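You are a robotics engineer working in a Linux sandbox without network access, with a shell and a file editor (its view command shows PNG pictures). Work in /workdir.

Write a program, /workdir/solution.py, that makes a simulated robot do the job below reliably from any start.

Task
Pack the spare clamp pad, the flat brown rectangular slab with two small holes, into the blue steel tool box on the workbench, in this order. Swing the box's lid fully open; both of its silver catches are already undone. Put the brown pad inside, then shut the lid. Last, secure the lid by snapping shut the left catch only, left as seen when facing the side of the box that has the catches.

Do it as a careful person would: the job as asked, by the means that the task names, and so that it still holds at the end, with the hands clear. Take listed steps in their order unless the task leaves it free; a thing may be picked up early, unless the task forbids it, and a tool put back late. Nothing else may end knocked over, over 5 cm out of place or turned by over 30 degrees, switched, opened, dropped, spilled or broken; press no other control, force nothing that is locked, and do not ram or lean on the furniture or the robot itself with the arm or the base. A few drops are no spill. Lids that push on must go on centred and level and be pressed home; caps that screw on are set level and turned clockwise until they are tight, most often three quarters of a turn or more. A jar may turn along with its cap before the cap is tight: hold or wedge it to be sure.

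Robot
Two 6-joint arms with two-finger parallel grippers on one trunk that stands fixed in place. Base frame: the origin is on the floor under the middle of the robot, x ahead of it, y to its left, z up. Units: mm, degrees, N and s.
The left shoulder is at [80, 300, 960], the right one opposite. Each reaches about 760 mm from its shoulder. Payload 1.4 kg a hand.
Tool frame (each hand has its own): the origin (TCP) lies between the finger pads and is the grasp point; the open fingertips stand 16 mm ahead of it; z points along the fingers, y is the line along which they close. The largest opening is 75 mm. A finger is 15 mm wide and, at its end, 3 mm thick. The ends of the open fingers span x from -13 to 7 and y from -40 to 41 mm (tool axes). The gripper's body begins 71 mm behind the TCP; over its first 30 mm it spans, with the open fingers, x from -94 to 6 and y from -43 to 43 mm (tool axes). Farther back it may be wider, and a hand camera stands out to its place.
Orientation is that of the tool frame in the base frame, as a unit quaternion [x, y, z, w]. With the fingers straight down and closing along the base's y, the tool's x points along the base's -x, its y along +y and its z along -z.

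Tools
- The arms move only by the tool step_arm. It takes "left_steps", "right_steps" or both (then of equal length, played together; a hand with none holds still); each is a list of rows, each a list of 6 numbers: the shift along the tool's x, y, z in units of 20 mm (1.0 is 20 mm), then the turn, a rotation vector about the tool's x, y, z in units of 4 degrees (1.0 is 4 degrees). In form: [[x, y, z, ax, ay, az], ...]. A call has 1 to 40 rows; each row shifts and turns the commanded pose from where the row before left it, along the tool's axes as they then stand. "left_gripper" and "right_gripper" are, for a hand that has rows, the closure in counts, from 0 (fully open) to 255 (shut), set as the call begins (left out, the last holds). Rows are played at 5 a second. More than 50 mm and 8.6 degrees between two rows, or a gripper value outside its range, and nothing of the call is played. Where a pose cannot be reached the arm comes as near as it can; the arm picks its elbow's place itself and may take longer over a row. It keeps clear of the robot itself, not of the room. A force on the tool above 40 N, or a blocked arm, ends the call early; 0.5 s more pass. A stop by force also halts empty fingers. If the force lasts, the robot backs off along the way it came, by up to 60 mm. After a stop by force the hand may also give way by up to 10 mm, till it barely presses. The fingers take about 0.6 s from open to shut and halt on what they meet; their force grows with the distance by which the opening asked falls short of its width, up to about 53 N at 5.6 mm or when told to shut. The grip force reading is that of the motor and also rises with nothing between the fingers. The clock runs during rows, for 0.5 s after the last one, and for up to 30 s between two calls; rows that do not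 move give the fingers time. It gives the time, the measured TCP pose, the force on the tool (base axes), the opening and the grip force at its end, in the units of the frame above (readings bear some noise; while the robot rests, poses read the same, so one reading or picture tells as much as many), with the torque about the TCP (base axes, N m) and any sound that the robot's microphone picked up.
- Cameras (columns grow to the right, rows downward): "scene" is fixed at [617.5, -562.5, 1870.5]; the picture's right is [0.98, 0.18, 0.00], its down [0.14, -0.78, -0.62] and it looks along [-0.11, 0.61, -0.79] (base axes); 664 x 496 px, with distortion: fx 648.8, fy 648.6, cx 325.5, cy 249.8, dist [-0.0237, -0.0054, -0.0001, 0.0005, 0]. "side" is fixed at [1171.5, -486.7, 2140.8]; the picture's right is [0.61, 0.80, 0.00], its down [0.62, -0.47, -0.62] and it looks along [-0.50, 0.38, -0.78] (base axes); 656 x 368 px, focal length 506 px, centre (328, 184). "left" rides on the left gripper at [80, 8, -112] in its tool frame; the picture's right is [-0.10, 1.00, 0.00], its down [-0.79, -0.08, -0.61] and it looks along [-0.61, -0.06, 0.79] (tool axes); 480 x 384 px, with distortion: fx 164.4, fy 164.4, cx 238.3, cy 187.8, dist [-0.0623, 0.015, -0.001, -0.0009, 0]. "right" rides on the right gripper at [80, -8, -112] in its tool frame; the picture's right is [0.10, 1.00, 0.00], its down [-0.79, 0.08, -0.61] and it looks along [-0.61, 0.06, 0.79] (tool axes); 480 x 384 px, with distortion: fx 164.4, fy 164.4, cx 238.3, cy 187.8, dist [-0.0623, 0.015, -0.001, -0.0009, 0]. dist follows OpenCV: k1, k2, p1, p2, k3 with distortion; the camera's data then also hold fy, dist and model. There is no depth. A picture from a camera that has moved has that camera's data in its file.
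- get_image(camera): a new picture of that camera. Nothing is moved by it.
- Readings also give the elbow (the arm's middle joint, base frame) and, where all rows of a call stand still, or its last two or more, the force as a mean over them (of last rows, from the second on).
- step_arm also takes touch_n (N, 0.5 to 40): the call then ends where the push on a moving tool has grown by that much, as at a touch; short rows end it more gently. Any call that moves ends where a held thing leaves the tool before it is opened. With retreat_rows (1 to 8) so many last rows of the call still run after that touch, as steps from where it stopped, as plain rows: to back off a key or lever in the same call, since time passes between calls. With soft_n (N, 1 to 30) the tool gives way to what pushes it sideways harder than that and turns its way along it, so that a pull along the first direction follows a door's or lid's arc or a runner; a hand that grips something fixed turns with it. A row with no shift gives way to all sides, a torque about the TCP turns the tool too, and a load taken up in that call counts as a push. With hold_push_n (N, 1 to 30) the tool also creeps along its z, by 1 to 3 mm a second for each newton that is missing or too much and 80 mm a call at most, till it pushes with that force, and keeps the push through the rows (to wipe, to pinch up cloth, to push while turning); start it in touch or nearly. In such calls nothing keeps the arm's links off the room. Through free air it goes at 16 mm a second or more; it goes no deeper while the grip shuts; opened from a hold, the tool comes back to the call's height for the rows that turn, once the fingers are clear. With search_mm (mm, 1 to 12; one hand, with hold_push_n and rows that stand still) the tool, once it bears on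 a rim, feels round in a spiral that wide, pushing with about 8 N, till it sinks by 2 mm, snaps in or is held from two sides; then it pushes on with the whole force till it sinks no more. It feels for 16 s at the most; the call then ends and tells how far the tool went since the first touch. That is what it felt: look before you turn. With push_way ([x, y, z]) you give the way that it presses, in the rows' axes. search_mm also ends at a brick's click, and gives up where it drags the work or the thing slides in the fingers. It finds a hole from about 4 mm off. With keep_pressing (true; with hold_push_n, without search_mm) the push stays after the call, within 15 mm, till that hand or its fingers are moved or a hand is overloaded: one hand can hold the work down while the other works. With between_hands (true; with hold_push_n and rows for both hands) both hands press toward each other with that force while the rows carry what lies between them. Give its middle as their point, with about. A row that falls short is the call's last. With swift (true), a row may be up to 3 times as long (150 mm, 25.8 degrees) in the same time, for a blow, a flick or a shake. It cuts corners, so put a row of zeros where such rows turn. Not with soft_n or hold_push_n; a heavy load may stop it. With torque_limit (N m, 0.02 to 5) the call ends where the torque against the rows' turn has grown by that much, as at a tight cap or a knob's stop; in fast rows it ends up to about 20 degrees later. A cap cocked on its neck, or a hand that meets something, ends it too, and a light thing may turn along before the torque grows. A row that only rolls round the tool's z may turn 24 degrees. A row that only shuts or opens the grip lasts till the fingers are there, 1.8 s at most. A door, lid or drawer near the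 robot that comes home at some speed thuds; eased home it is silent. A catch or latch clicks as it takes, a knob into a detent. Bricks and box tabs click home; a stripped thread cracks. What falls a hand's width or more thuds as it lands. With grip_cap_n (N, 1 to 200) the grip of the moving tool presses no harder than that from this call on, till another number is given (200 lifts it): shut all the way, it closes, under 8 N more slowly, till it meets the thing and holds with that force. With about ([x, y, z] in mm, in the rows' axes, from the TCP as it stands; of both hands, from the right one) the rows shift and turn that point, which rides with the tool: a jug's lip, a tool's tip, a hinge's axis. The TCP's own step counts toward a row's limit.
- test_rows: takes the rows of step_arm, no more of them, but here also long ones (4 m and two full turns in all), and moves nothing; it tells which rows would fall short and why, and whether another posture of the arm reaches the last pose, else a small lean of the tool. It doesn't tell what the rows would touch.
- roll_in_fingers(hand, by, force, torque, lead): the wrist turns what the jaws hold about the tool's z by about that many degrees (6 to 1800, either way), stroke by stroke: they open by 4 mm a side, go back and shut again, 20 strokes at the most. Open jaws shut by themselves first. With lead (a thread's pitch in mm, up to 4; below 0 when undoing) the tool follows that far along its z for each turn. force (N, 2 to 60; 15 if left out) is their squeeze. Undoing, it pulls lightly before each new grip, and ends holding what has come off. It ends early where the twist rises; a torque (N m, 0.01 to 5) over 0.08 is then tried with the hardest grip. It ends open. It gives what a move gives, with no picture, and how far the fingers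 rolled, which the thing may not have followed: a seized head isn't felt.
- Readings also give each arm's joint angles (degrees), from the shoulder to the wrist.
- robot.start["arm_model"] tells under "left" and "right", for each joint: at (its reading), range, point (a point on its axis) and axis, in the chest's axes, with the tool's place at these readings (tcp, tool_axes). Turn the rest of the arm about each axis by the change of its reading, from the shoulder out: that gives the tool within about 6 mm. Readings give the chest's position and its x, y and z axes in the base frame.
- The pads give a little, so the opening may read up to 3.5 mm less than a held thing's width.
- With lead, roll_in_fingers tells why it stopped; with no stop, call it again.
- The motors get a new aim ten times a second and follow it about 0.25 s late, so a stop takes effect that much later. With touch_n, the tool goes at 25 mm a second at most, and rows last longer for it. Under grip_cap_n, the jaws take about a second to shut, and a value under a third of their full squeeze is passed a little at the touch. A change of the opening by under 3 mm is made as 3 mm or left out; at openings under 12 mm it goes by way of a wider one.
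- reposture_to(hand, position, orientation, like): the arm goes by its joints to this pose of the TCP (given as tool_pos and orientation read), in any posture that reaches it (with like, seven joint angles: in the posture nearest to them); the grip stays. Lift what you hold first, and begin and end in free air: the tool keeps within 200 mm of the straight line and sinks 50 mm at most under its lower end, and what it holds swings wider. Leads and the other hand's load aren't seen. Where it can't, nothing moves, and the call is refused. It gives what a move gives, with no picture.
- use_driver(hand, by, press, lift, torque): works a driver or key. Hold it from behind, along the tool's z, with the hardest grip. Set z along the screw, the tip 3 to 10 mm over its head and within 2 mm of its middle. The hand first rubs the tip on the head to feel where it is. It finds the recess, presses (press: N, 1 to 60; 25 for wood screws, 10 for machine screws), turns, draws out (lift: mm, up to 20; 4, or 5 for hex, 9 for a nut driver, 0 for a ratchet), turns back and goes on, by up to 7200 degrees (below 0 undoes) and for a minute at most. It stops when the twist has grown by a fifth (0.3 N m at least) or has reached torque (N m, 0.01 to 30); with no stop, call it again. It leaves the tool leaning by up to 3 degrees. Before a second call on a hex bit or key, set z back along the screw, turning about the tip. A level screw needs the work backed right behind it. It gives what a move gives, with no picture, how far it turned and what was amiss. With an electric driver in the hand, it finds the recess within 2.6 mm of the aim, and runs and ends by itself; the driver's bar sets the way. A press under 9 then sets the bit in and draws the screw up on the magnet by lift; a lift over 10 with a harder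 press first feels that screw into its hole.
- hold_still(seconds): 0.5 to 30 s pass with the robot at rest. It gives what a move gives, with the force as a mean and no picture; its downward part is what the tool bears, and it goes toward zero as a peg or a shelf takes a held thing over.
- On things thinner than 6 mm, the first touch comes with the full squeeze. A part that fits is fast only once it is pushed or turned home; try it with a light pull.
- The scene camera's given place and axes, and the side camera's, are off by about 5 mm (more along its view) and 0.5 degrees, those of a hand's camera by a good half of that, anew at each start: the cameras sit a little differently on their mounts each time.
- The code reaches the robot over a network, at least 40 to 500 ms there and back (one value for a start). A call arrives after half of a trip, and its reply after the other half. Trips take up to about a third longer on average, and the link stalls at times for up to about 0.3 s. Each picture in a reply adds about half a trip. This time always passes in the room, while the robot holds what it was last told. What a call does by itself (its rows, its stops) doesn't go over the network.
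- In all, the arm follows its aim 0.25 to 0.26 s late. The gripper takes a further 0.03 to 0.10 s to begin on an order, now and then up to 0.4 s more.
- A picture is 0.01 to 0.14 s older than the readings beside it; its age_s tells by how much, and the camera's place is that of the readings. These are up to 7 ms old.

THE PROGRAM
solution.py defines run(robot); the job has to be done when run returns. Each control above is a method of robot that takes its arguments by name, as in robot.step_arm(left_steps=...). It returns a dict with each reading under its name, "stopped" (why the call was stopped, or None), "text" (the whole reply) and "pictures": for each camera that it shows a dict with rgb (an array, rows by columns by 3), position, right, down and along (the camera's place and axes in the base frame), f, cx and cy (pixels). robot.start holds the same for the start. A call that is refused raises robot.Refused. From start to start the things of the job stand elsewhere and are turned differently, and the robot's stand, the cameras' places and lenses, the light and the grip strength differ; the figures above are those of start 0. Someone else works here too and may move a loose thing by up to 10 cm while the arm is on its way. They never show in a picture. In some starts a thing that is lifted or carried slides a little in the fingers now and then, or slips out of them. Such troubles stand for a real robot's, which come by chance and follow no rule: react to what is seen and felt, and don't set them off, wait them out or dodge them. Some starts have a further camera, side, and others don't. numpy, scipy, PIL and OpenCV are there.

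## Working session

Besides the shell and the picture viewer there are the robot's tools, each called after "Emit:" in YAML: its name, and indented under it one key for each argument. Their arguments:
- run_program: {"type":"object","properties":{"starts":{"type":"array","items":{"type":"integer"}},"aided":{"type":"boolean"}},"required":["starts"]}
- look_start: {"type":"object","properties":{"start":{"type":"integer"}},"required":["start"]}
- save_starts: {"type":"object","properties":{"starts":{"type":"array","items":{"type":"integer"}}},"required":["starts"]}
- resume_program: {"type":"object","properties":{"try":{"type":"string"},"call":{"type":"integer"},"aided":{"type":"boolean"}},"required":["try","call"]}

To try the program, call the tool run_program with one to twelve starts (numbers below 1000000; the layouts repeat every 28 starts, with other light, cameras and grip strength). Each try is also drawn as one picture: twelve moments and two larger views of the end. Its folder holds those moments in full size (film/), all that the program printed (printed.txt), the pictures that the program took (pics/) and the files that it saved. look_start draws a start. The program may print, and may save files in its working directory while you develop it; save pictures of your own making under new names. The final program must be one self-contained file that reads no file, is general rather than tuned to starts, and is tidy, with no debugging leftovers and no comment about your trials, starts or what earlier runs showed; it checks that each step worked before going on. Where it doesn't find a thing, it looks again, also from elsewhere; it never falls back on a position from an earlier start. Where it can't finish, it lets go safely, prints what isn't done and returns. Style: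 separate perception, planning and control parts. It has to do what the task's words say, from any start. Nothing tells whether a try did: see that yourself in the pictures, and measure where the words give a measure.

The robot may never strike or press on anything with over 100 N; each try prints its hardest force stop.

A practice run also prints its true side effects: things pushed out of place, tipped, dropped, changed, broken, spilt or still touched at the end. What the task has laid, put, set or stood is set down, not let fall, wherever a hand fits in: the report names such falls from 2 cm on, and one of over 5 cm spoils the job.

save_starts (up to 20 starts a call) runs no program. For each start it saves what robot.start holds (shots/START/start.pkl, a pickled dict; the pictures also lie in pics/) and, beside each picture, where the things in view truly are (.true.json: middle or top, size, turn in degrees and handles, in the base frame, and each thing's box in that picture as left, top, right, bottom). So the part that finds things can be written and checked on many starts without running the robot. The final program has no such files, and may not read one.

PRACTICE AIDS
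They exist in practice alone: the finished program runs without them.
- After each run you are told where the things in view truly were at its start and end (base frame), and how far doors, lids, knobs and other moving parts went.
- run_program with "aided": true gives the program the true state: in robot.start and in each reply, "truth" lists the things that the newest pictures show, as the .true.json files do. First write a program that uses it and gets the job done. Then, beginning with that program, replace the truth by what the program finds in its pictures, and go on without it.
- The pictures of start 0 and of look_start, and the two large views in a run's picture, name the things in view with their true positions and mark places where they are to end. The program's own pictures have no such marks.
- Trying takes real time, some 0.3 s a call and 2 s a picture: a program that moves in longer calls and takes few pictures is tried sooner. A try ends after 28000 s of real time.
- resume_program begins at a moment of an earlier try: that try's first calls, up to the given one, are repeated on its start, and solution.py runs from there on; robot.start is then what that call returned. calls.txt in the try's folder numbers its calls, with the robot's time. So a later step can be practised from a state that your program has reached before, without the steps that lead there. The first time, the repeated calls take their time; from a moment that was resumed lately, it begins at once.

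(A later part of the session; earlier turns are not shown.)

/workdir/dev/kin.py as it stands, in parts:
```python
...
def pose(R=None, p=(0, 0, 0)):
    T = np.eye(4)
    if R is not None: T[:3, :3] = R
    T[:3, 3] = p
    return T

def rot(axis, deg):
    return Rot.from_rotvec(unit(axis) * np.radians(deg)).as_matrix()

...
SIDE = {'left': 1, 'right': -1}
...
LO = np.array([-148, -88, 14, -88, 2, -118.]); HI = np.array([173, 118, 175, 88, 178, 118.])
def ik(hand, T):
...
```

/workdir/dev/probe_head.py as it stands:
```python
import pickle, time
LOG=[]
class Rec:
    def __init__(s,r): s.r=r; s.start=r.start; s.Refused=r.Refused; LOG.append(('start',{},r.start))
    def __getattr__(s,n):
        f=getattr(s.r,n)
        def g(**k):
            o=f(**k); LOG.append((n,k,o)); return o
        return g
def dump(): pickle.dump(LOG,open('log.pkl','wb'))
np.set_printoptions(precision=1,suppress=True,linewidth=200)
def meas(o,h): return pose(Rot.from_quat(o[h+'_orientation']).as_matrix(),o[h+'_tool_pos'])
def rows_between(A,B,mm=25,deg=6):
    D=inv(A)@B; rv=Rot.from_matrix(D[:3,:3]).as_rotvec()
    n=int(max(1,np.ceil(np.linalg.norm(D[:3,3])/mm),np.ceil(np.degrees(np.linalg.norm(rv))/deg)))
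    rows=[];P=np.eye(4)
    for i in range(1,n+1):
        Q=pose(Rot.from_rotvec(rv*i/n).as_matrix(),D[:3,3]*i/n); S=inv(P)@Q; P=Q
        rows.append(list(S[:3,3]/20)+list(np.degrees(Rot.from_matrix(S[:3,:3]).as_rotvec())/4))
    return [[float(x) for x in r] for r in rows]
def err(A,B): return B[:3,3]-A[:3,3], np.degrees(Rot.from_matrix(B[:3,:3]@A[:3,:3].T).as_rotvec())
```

View /workdir/view/z.png

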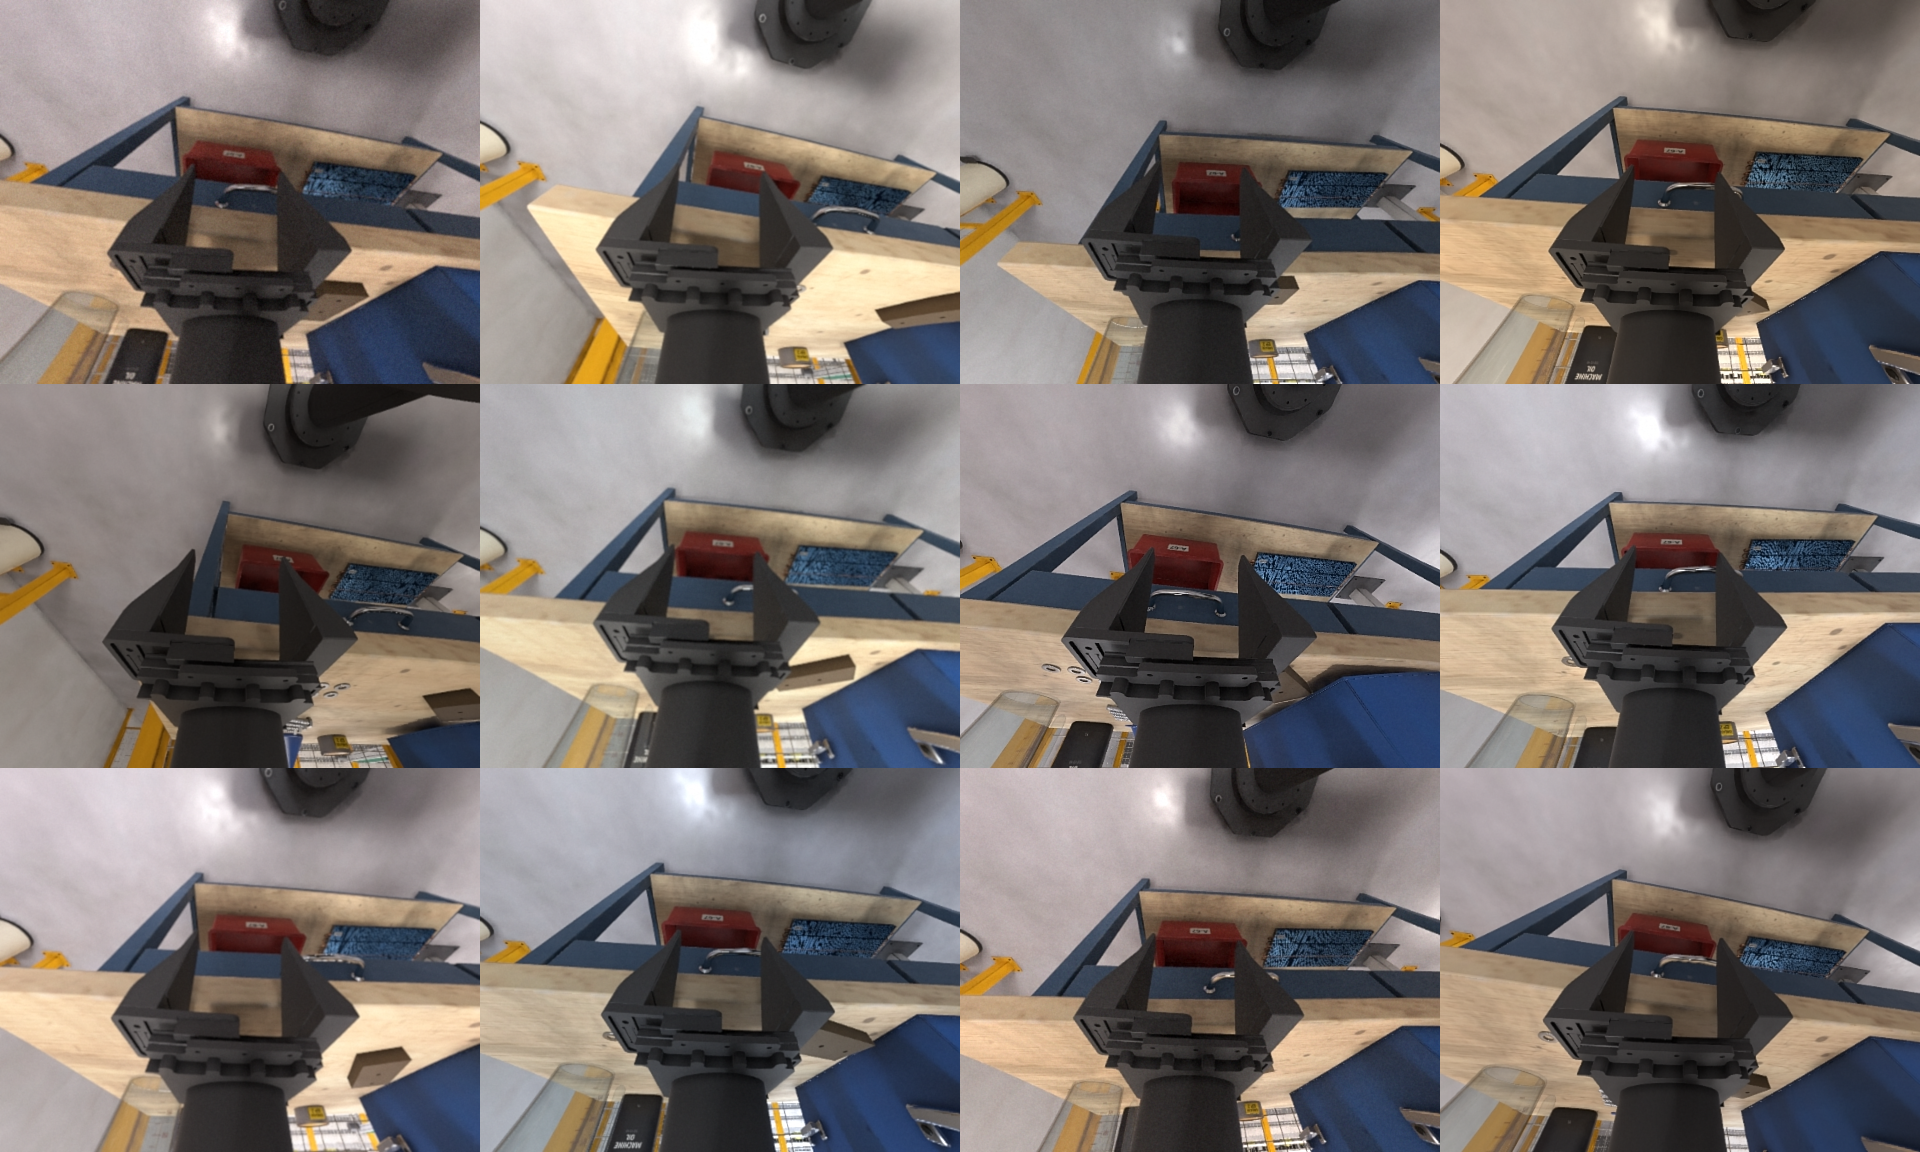

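```bash
cd /workdir/dev; cat >> kin.py <<'E'

def aim(yaw, pitch, roll=0.0):
    """Tool orientation: fingers toward azimuth yaw, pitch below the horizon; at roll 0 the camera hangs underneath."""
    return rot([0, 0, 1], yaw) @ rot([0, 1, 0], 90 + pitch) @ rot([0, 0, 1], roll)
E
cat > p2.py <<'E'
def run(robot):
    robot=Rec(robot)
    try: main(robot)
    finally: dump()
def poses(h,box):
    s=SIDE[h]; rng=np.random.default_rng(1); out=[]
    while len(out)<9:
        p=np.array([rng.uniform(330,520),box[1]+s*rng.uniform(120,330),rng.uniform(1030,1230)])
        if p[2]<1170 and abs(p[1]-box[1])<230 and p[0]>box[0]-260: continue
        d=np.array([box[0]-120,box[1],980])-p
        yaw=np.degrees(np.arctan2(d[1],d[0]))+rng.uniform(-20,20); pit=np.degrees(np.arctan2(-d[2],np.hypot(d[0],d[1])))+rng.uniform(-15,15)
        T=pose(aim(yaw,pit,rng.uniform(-80,80)),p); q,m=ik(h,T)
        if m>15 and (q>LO+12).all() and (q<HI-12).all(): out.append(T)
    return out
def main(robot):
    cmd={h:meas(robot.start,h) for h in SIDE}
    box=[t for t in robot.start['truth'] if t['name']=='tool box'][0]['centre']
    def go(h,T,still=0,**k):
        rows=rows_between(cmd[h],T)+[[0]*6]*still
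        o=robot.step_arm(**{h+'_steps':rows},**k); cmd[h]=T
        print(h,'t',o['clock'],'n',len(rows),'err',*err(T,meas(o,h)),'F',o[h+'_wrist_force'],o['stopped'],o[h+'_opening'],[k for k in o if 'hand' in k])
        return o
    home={h:pose(aim(0,50),[380,SIDE[h]*400,1100]) for h in SIDE}
    for h in SIDE:
        T=cmd[h].copy(); T[:3,3]=[300,T[1,3],1000]; go(h,T); go(h,home[h])
    robot.get_image(camera='scene')
    for h in SIDE:
        go(h,pose(aim(0,20),[560,SIDE[h]*330,1200]),2); robot.get_image(camera=h)
        go(h,pose(aim(0,85),[430,SIDE[h]*330,1000]),2)
        for g in (0,128,255,0):
            go(h,cmd[h],4,**{h+'_gripper':g}); robot.get_image(camera=h)
        go(h,home[h])
        P=poses(h,box)
        for T in P:
            go(h,T,1); robot.get_image(camera=h)
        for d in ([0,0,30],[0,0,-30],[0,30,0],[0,-30,0]):
            go(h,pose(None,d)@T); go(h,T,1); robot.get_image(camera=h)
        go(h,home[h])
E
cat kin.py probe_head.py p2.py > ../solution.py
```

```text
(no output)
```

Emit:
run_program:
  starts: [0,3,7]
  aided: true

```text
start 0: the program ran to its end; ended at 137 s after 91 calls; force stops 0; side effects: none; picture: runs/004_start0/film.png
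truly, at the start (base frame, mm): tool box lid middle [655.0, 38.0, 1051.0], turned to -0.0 degrees (shut 0.0, open 100.0); spare clamp pad middle [582.0, -142.0, 909.0], turned -1.0 degrees; tool box middle [655.0, 41.0, 962.0], turned 0.0 degrees; tool box left catch middle [514.0, -65.0, 984.0], turned to 80.0 degrees (shut 0.0, open 80.0); washer middle [540.0, -360.0, 901.0], turned -90.0 degrees; washer middle [540.0, -395.0, 901.0], turned -90.0 degrees; washer middle [575.0, -360.0, 901.0], turned -90.0 degrees; washer middle [540.0, -430.0, 901.0], turned -90.0 degrees; washer middle [575.0, -395.0, 901.0], turned -90.0 degrees; right workbench drawer middle [648.0, -249.0, 778.0], slid to 0.0 (shut 0.0, open 415.0); marker pen middle [670.0, 400.0, 909.0], turned -82.0 degrees; left workbench drawer middle [648.0, 409.0, 778.0], slid to 0.0 (shut 0.0, open 415.0); bolt middle [720.0, -360.0, 909.0], turned -98.0 degrees; parts scale tare button middle [574.0, 625.0, 919.0], slid to -0.0 (shut 0.0, open 2.0); sponge middle [780.0, 280.0, 916.0]; measuring jug middle [700.0, -520.0, 972.0], turned 110.0 degrees
truly, at the end (base frame, mm): tool box lid middle [655.0, 38.0, 1051.0], turned to -0.0 degrees (shut 0.0, open 100.0); spare clamp pad middle [582.0, -142.0, 909.0], turned -1.0 degrees; tool box middle [655.0, 41.0, 962.0], turned 0.0 degrees; tool box left catch middle [514.0, -65.0, 984.0], turned to 80.0 degrees (shut 0.0, open 80.0); washer middle [540.0, -395.0, 901.0], turned -90.0 degrees; washer middle [540.0, -430.0, 901.0], turned -90.0 degrees; washer middle [540.0, -360.0, 901.0], turned -90.0 degrees; washer middle [575.0, -395.0, 901.0], turned -90.0 degrees; washer middle [575.0, -360.0, 901.0], turned -90.0 degrees; marker pen middle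 [670.0, 400.0, 909.0], turned -82.0 degrees; parts scale tare button middle [574.0, 625.0, 919.0], slid to -0.0 (shut 0.0, open 2.0); measuring jug middle [700.0, -520.0, 972.0], turned 110.0 degrees; bolt middle [720.0, -360.0, 909.0], turned -98.0 degrees; left workbench drawer middle [648.0, 409.0, 778.0], slid to 0.0 (shut 0.0, open 415.0); bolt middle [752.0, -360.0, 909.0], turned -92.0 degrees; parts scale middle [660.0, 680.0, 909.0], turned -90.0 degrees
truly, parts that move: tool box lid turns from 0 (shut) to 100 (open) degrees: -0 at the start, -0 to -0 on the way, -0 at the end; tool box left catch turns from 0 (shut) to 80 (open) degrees: 80 at the start, 80 to 80 on the way, 80 at the end; right workbench drawer slides from 0 (shut) to 415 (open) mm: 0 at the start, 0 to 0 on the way, 0 at the end; left workbench drawer slides from 0 (shut) to 415 (open) mm: 0 at the start, 0 to 0 on the way, 0 at the end; parts scale tare button slides from 0 (shut) to 2 (open) mm: -0 at the start, -0 to -0 on the way, -0 at the end; tool box right catch turns from 0 (shut) to 80 (open) degrees: 80 at the start, 80 to 80 on the way, 80 at the end
 [-0.1  0.1 -0.1] F [2.0, 2.6, 0.6] None 75.0 []
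left t 68.6 n 2 err [-0.2  2.   0.9] [-0.   0.1 -0. ] F [2.3, 1.9, -0.5] None 75.0 []
left t 70.1 n 3 err [-1.  -0.8 -0.7] [-0.   0.1  0.1] F [-1.8, -2.8, -1.2] None 75.0 []
left t 73.6 n 11 err [-0.4  0.7 -0.5] [-0.2 -0.2  0.2] F [-5.3, -1.0, -6.9] None 75.0 []
right t 76.5 n 11 err [-3.5 -1.2  0.8] [-0.1  0.2 -0.1] F [-2.1, 0.6, -0.4] None 75.0 []
right t 80.3 n 13 err [ 1.  -0.1  3.6] [ 0.2 -0.7 -0.3] F [1.6, -1.2, 2.1] None 75.0 []
right t 82.1 n 5 err [1.  0.  3.5] [ 0.2 -0.6 -0.3] F [1.8, 0.0, 1.7] None 75.0 []
right t 84.7 n 5 err [ 0.3 -0.5  2.7] [ 0.4 -0.5 -0.2] F [2.1, -0.5, 1.7] None 37.1 []
right t 87.2 n 5 err [ 0.2 -0.6  2.6] [ 0.4 -0.5 -0.2] F [0.0, -0.1, 0.7] None 0.0 []
right t 89.9 n 5 err [ 0.2 -0.4  2.5] [ 0.3 -0.5 -0.1] F [0.9, -0.9, 1.1] None 74.9 []
right t 92.3 n 6 err [0.5 1.1 0. ] [-0.   0.5 -0.3] F [1.0, 0.7, 0.5] None 74.9 []
right t 95.9 n 14 err [ 2.5 -2.  -1.2] [-0.1  0.2 -0.6] F [1.5, -1.0, 0.2] None 74.9 []
right t 101.4 n 21 err [ 0.4 -0.1  0.5] [ 0.2 -0.3  0.1] F [-2.7, -0.8, -3.5] None 74.9 []
right t 104.2 n 8 err [0.3 0.1 0.3] [-0.2 -0.  -0.4] F [-1.2, 3.0, -3.2] None 74.9 []
right t 106.9 n 8 err [-3.1  0.6 -1.1] [-0.5  0.5 -0.5] F [-4.1, 3.4, -2.1] None 74.9 []
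right t 110.6 n 12 err [ 1.6 -0.6 -0. ] [ 0.2  0.3 -0.3] F [1.7, -0.8, 1.2] None 74.9 []
right t 113.2 n 7 err [ 0.1 -0.9 -0.7] [ 0.2 -0.3  0.1] F [-0.9, -1.1, -3.1] None 74.9 []
right t 115.7 n 6 err [-0.5  0.   0.8] [ 0.1  0.  -0.3] F [-2.3, -0.5, -3.4] None 74.9 []
right t 118.5 n 8 err [-0.2 -0.7  0.1] [-0.   0.4 -0.1] F [1.9, -0.1, 2.2] None 74.9 []
right t 120.9 n 6 err [-0.6 -1.3  0.2] [ 0.   0.  -0.4] F [-1.9, 0.6, -3.1] None 74.9 []
right t 122.5 n 2 err [-0.7 -0.2  0.5] [ 0.  -0.1 -0.4] F [-3.7, -2.1, -6.9] None 74.9 []
right t 123.9 n 3 err [ 2.2  0.4 -0.2] [-0.2  0.6 -0.4] F [2.7, 1.3, 3.5] None 74.9 []
right t 125.5 n 2 err [1.7 1.2 1.3] [-0.2  0.5 -0.3] F [4.1, 1.6, 6.1] None 74.9 []
right t 126.9 n 3 err [0.2 0.2 1.2] [-0.  -0.  -0.3] F [-2.3, -0.8, -4.9] None 74.9 []
right t 128.6 n 2 err [-2.4 -1.9 -0.1] [-0.3  0.5 -0.1] F [-0.4, -0.7, 0.3] None 74.9 []
right t 130.1 n 3 err [2.8 2.1 2.8] [ 0.1 -0.2 -0.5] F [1.8, 2.2, 1.8] None 74.9 []
right t 131.7 n 2 err [3.3 1.1 2.7] [-0.  -0.3 -0.5] F [3.5, 2.3, 3.4] None 74.9 []
right t 133.1 n 3 err [-2.9 -2.5 -0.5] [-0.3  0.6 -0.2] F [-0.3, -0.5, -2.0] None 74.9 []
right t 136.8 n 12 err [-4.7  1.  -2. ] [ 0.3  0.8 -0.1] F [-1.8, 1.1, -3.4] None 74.9 []

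start 3: the program ran to its end; ended at 113 s after 91 calls; force stops 0; side effects: none; picture: runs/004_start3/film.png
truly, at the start (base frame, mm): tool box lid middle [655.0, 38.0, 1051.0], turned to -0.0 degrees (shut 0.0, open 100.0); spare clamp pad middle [622.0, -179.0, 909.0], turned -136.0 degrees; tool box middle [655.0, 41.0, 962.0], turned 0.0 degrees; tool box left catch middle [514.0, -65.0, 984.0], turned to 80.0 degrees (shut 0.0, open 80.0); washer middle [540.0, -360.0, 901.0], turned -90.0 degrees; washer middle [540.0, -395.0, 901.0], turned -90.0 degrees; washer middle [575.0, -360.0, 901.0], turned -90.0 degrees; washer middle [540.0, -430.0, 901.0], turned -90.0 degrees; washer middle [575.0, -395.0, 901.0], turned -90.0 degrees; right workbench drawer middle [648.0, -249.0, 778.0], slid to 0.0 (shut 0.0, open 415.0); marker pen middle [670.0, 400.0, 909.0], turned -82.0 degrees; left workbench drawer middle [648.0, 409.0, 778.0], slid to 0.0 (shut 0.0, open 415.0); bolt middle [720.0, -360.0, 909.0], turned -98.0 degrees; bolt middle [752.0, -360.0, 909.0], turned -92.0 degrees; parts scale tare button middle [574.0, 625.0, 919.0], slid to -0.0 (shut 0.0, open 2.0); sponge middle [780.0, 280.0, 916.0]
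truly, at the end (base frame, mm): tool box lid middle [655.0, 38.0, 1051.0], turned to -0.0 degrees (shut 0.0, open 100.0); spare clamp pad middle [622.0, -179.0, 909.0], turned -136.0 degrees; tool box middle [655.0, 41.0, 962.0], turned 0.0 degrees; tool box left catch middle [514.0, -65.0, 984.0], turned to 80.0 degrees (shut 0.0, open 80.0); washer middle [540.0, -395.0, 901.0], turned -90.0 degrees; washer middle [540.0, -430.0, 901.0], turned -90.0 degrees; washer middle [540.0, -360.0, 901.0], turned -90.0 degrees; washer middle [575.0, -395.0, 901.0], turned -90.0 degrees; washer middle [575.0, -360.0, 901.0], turned -90.0 degrees; parts scale tare button middle [574.0, 625.0, 919.0], slid to -0.0 (shut 0.0, open 2.0); marker pen middle [670.0, 400.0, 909.0], turned -82.0 degrees; measuring jug middle [700.0, -520.0, 972.0], turned 110.0 degrees; bolt middle [720.0, -360.0, 909.0], turned -98.0 degrees; left workbench drawer middle [648.0, 409.0, 778.0], slid to 0.0 (shut 0.0, open 415.0); bolt middle [752.0, -360.0, 909.0], turned -92.0 degrees; parts scale middle [660.0, 680.0, 909.0], turned -90.0 degrees
truly, parts that move: tool box lid turns from 0 (shut) to 100 (open) degrees: -0 at the start, -0 to -0 on the way, -0 at the end; tool box left catch turns from 0 (shut) to 80 (open) degrees: 80 at the start, 80 to 80 on the way, 80 at the end; right workbench drawer slides from 0 (shut) to 415 (open) mm: 0 at the start, 0 to 0 on the way, 0 at the end; left workbench drawer slides from 0 (shut) to 415 (open) mm: 0 at the start, 0 to 0 on the way, 0 at the end; parts scale tare button slides from 0 (shut) to 2 (open) mm: -0 at the start, -0 to -0 on the way, -0 at the end
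rr [1.1 1.  0.5] [ 0.2  0.  -0.3] F [0.6, 3.2, 0.9] None 74.9 []
left t 56.8 n 2 err [ 0.5  1.5 -0.4] [ 0.3  0.1 -0.3] F [1.1, 2.4, 1.4] None 74.9 []
left t 57.9 n 3 err [-0.7 -0.3 -2.9] [0.2 0.3 0.2] F [-1.8, -4.0, -1.9] None 74.9 []
left t 60.9 n 11 err [-0.6  1.  -0.7] [-0.4 -0.1  0.1] F [1.1, 1.1, 1.1] None 74.9 []
right t 63.7 n 11 err [-1.9  0.1 -1.4] [-0.1  0.8  0.2] F [-4.8, 0.4, -3.4] None 74.9 []
right t 67.0 n 13 err [2.1 0.9 4.5] [ 0.2 -0.6 -0.1] F [-0.1, -1.0, 1.4] None 74.9 []
right t 68.6 n 5 err [2.1 1.  4.4] [ 0.2 -0.6 -0.1] F [0.8, -0.9, 1.6] None 74.9 []
right t 70.5 n 5 err [1.9 0.7 4.1] [ 0.  -0.5 -0.1] F [1.1, -0.1, 1.6] None 37.0 []
right t 72.4 n 5 err [1.5 0.6 3.7] [ 0.1 -0.4 -0.1] F [0.6, -0.3, 1.5] None 0.0 []
right t 74.5 n 5 err [1.4 0.2 3.6] [ 0.1 -0.4 -0.1] F [-0.3, -0.4, 1.3] None 74.9 []
right t 76.3 n 6 err [ 0.8 -0.2  0. ] [-0.   0.5 -0.3] F [3.1, -0.9, 4.0] None 74.9 []
right t 79.7 n 14 err [ 2.  -3.5 -2.9] [-0.1  0.4 -0.5] F [0.3, -0.6, -2.0] None 74.9 []
right t 84.6 n 21 err [-0.2 -1.  -0.9] [ 0.1  0.1 -0. ] F [-0.8, -0.8, -1.9] None 74.9 []
right t 86.9 n 8 err [ 0.7 -0.7  0.6] [-0.1  0.5 -0.2] F [-1.1, 1.3, -3.2] None 74.9 []
right t 89.2 n 8 err [-3.4 -0.1  0.3] [-0.1  0.8 -0.4] F [-4.3, 3.9, -1.6] None 74.9 []
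right t 92.3 n 12 err [-0.3  0.3  2.7] [0.2 0.6 0. ] F [2.3, -0.6, 2.2] None 74.9 []
right t 94.4 n 7 err [-0.6 -1.5 -1.3] [ 0.  -0.1  0.1] F [-0.6, -2.0, -3.3] None 74.9 []
right t 96.3 n 6 err [-0.5 -0.5 -0. ] [ 0.4  0.1 -0.5] F [-2.4, 0.6, -2.3] None 74.9 []
right t 98.6 n 8 err [ 1.  -1.   1.4] [-0.2  0.5 -0.1] F [3.9, 0.0, 3.0] None 74.9 []
right t 100.5 n 6 err [-0.4  0.4  0.2] [ 0.4 -0.  -0.4] F [-2.5, 0.9, -1.9] None 74.9 []
right t 101.5 n 2 err [ 0.3 -1.   0.2] [ 0.4 -0.  -0.4] F [-4.6, -0.9, -6.7] None 74.9 []
right t 102.7 n 3 err [ 1.3  0.7 -0.1] [ 0.1  0.7 -0.3] F [1.8, 1.1, 3.6] None 74.9 []
right t 103.8 n 2 err [1.4 0.7 0.6] [ 0.1  0.5 -0.4] F [3.0, 1.4, 4.9] None 74.9 []
right t 105.0 n 3 err [-0.3  0.1  0.3] [ 0.4 -0.2 -0.3] F [-1.9, -1.4, -3.2] None 74.9 []
right t 106.1 n 2 err [-2.2 -2.5 -2.7] [-0.1  0.5  0.1] F [-2.5, -1.4, -4.8] None 74.9 []
right t 107.3 n 3 err [3.4 1.4 1.8] [ 0.5 -0.3 -0.4] F [1.5, 0.9, 3.1] None 74.9 []
right t 108.4 n 2 err [3.3 1.2 1.8] [ 0.4 -0.2 -0.4] F [1.5, 1.9, 3.5] None 74.9 []
right t 109.5 n 3 err [-1.9 -2.6 -2.7] [-0.   0.6  0.1] F [-1.3, -1.6, -3.3] None 74.9 []
right t 112.7 n 12 err [-3.9  0.4 -1.9] [ 0.2  0.7 -0.3] F [-2.8, 2.4, -4.7] None 74.9 []

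start 7: the program ran to its end; ended at 113 s after 91 calls; force stops 0; side effects: none; picture: runs/004_start7/film.png
truly, at the start (base frame, mm): tool box lid middle [655.0, 38.0, 1051.0], turned to -0.0 degrees (shut 0.0, open 100.0); spare clamp pad middle [587.0, -255.0, 909.0], turned -9.0 degrees; tool box middle [655.0, 41.0, 962.0], turned 0.0 degrees; tool box left catch middle [514.0, -65.0, 984.0], turned to 80.0 degrees (shut 0.0, open 80.0); washer middle [540.0, -360.0, 901.0], turned -90.0 degrees; washer middle [540.0, -395.0, 901.0], turned -90.0 degrees; washer middle [575.0, -360.0, 901.0], turned -90.0 degrees; washer middle [540.0, -430.0, 901.0], turned -90.0 degrees; washer middle [575.0, -395.0, 901.0], turned -90.0 degrees; right workbench drawer middle [648.0, -249.0, 778.0], slid to 0.0 (shut 0.0, open 415.0); marker pen middle [670.0, 400.0, 909.0], turned -82.0 degrees; left workbench drawer middle [648.0, 409.0, 778.0], slid to 0.0 (shut 0.0, open 415.0); bolt middle [720.0, -360.0, 909.0], turned -98.0 degrees; bolt middle [752.0, -360.0, 909.0], turned -92.0 degrees; parts scale tare button middle [574.0, 625.0, 919.0], slid to -0.0 (shut 0.0, open 2.0); sponge middle [780.0, 280.0, 916.0]
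truly, at the end (base frame, mm): tool box lid middle [655.0, 38.0, 1051.0], turned to -0.0 degrees (shut 0.0, open 100.0); spare clamp pad middle [587.0, -255.0, 909.0], turned -9.0 degrees; tool box middle [655.0, 41.0, 962.0], turned 0.0 degrees; tool box left catch middle [514.0, -65.0, 984.0], turned to 80.0 degrees (shut 0.0, open 80.0); washer middle [540.0, -395.0, 901.0], turned -90.0 degrees; washer middle [540.0, -360.0, 901.0], turned -90.0 degrees; washer middle [540.0, -430.0, 901.0], turned -90.0 degrees; washer middle [575.0, -395.0, 901.0], turned -90.0 degrees; washer middle [575.0, -360.0, 901.0], turned -90.0 degrees; parts scale tare button middle [574.0, 625.0, 919.0], slid to -0.0 (shut 0.0, open 2.0); marker pen middle [670.0, 400.0, 909.0], turned -82.0 degrees; measuring jug middle [700.0, -520.0, 972.0], turned 110.0 degrees; bolt middle [720.0, -360.0, 909.0], turned -98.0 degrees; left workbench drawer middle [648.0, 409.0, 778.0], slid to 0.0 (shut 0.0, open 415.0); bolt middle [752.0, -360.0, 909.0], turned -92.0 degrees; parts scale middle [660.0, 680.0, 909.0], turned -90.0 degrees
truly, parts that move: tool box lid turns from 0 (shut) to 100 (open) degrees: -0 at the start, -0 to -0 on the way, -0 at the end; tool box left catch turns from 0 (shut) to 80 (open) degrees: 80 at the start, 80 to 80 on the way, 80 at the end; right workbench drawer slides from 0 (shut) to 415 (open) mm: 0 at the start, 0 to 0 on the way, 0 at the end; left workbench drawer slides from 0 (shut) to 415 (open) mm: 0 at the start, 0 to 0 on the way, 0 at the end; parts scale tare button slides from 0 (shut) to 2 (open) mm: -0 at the start, -0 to -0 on the way, -0 at the end
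 [1.  1.7 0.9] [-0.1  0.1 -0.1] F [1.7, 3.1, 0.6] None 74.5 []
left t 56.9 n 2 err [0.3 0.7 0.7] [-0.   0.1 -0. ] F [2.9, 2.7, 1.0] None 74.5 []
left t 58.0 n 3 err [-1.  -0.9 -2.1] [0.1 0.2 0.3] F [-2.2, -1.9, -1.3] None 74.5 []
left t 60.9 n 11 err [0.9 0.  0.5] [-0.4  0.   0.1] F [-3.1, -2.0, -5.7] None 74.5 []
right t 63.7 n 11 err [ 0.3  0.  -0.4] [-0.3  0.1  0.1] F [0.5, -0.7, 1.0] None 75.1 []
right t 67.0 n 13 err [0.2 1.2 5.6] [ 0.4 -1.1 -0.2] F [-1.6, 0.7, -0.3] None 75.1 []
right t 68.6 n 5 err [0.1 1.2 5.5] [ 0.2 -1.  -0.2] F [-2.3, 0.2, 0.2] None 75.1 []
right t 70.5 n 5 err [0.  0.7 5.3] [ 0.2 -0.8 -0.2] F [-2.6, -0.4, -0.7] None 37.0 []
right t 72.6 n 5 err [0.  0.8 5.3] [ 0.  -1.  -0.2] F [-1.4, -0.5, 0.5] None 0.0 []
right t 74.7 n 5 err [-0.6  0.5  4.2] [ 0.1 -0.7 -0.1] F [-1.3, 0.3, 0.0] None 74.8 []
right t 76.6 n 6 err [1.9 0.3 0.5] [-0.2  0.6 -0.2] F [4.4, -1.0, 4.9] None 74.8 []
right t 80.0 n 14 err [ 2.1 -2.4 -1.5] [-0.   0.2 -0.7] F [1.0, -0.2, -0.5] None 74.8 []
right t 84.9 n 21 err [-0.6 -0.5 -0.4] [-0.1 -0.1  0.3] F [-1.9, -1.6, -3.2] None 74.8 []
right t 87.2 n 8 err [-0.   1.6  0.7] [-0.1  0.  -0.4] F [-1.6, 3.1, -3.1] None 74.8 []
right t 89.5 n 8 err [-3.8  0.2  0.1] [-0.5  0.7 -0.5] F [-4.2, 3.3, -3.5] None 74.8 []
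right t 92.6 n 12 err [1.3 0.5 0.9] [ 0.1  0.7 -0.1] F [2.1, -1.7, 1.6] None 74.8 []
right t 94.7 n 7 err [-0.2  1.1 -1.1] [-0.2 -0.1  0.2] F [-0.9, -1.8, -3.1] None 74.8 []
right t 96.6 n 6 err [ 0.4  2.7 -1.4] [ 0.   0.2 -0.5] F [-1.3, 0.0, -4.2] None 74.8 []
right t 98.8 n 8 err [-0.2  1.1  1.3] [-0.4  0.3  0. ] F [1.7, -0.5, 2.2] None 74.8 []
right t 100.7 n 6 err [-1.8  1.4  0.4] [-0.1 -0.4 -0.6] F [-1.8, -1.8, -3.8] None 74.8 []
right t 101.8 n 2 err [-0.2  1.1  0.7] [-0.  -0.4 -0.4] F [-3.0, -0.7, -6.6] None 74.8 []
right t 103.1 n 3 err [ 0.7  1.9 -0.3] [-0.3  0.3 -0.4] F [0.8, 2.4, 0.8] None 74.8 []
right t 104.2 n 2 err [ 0.8  2.4 -0.4] [-0.3  0.3 -0.4] F [3.5, 2.5, 3.9] None 74.8 []
right t 105.4 n 3 err [ 0.3  0.3 -0.5] [-0.1 -0.3 -0.4] F [-2.7, 0.1, -2.2] None 74.8 []
right t 106.5 n 2 err [-2.3 -2.5 -2.3] [-0.2  0.4  0. ] F [-1.7, -2.8, -2.4] None 74.8 []
right t 107.7 n 3 err [2.9 1.6 1.8] [ 0.1 -0.3 -0.6] F [0.9, 1.7, 1.3] None 74.8 []
right t 108.8 n 2 err [3.8 0.7 2.6] [ 0.  -0.5 -0.5] F [2.1, 2.4, 3.2] None 74.8 []
right t 110.0 n 3 err [-2.3 -1.3 -2. ] [-0.3  0.5 -0.1] F [-1.4, -1.5, -2.7] None 74.8 []
right t 113.1 n 12 err [-3.6  1.5 -0.5] [ 0.2  0.5 -0.3] F [-1.5, 2.7, -2.7] None 74.8 []
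```

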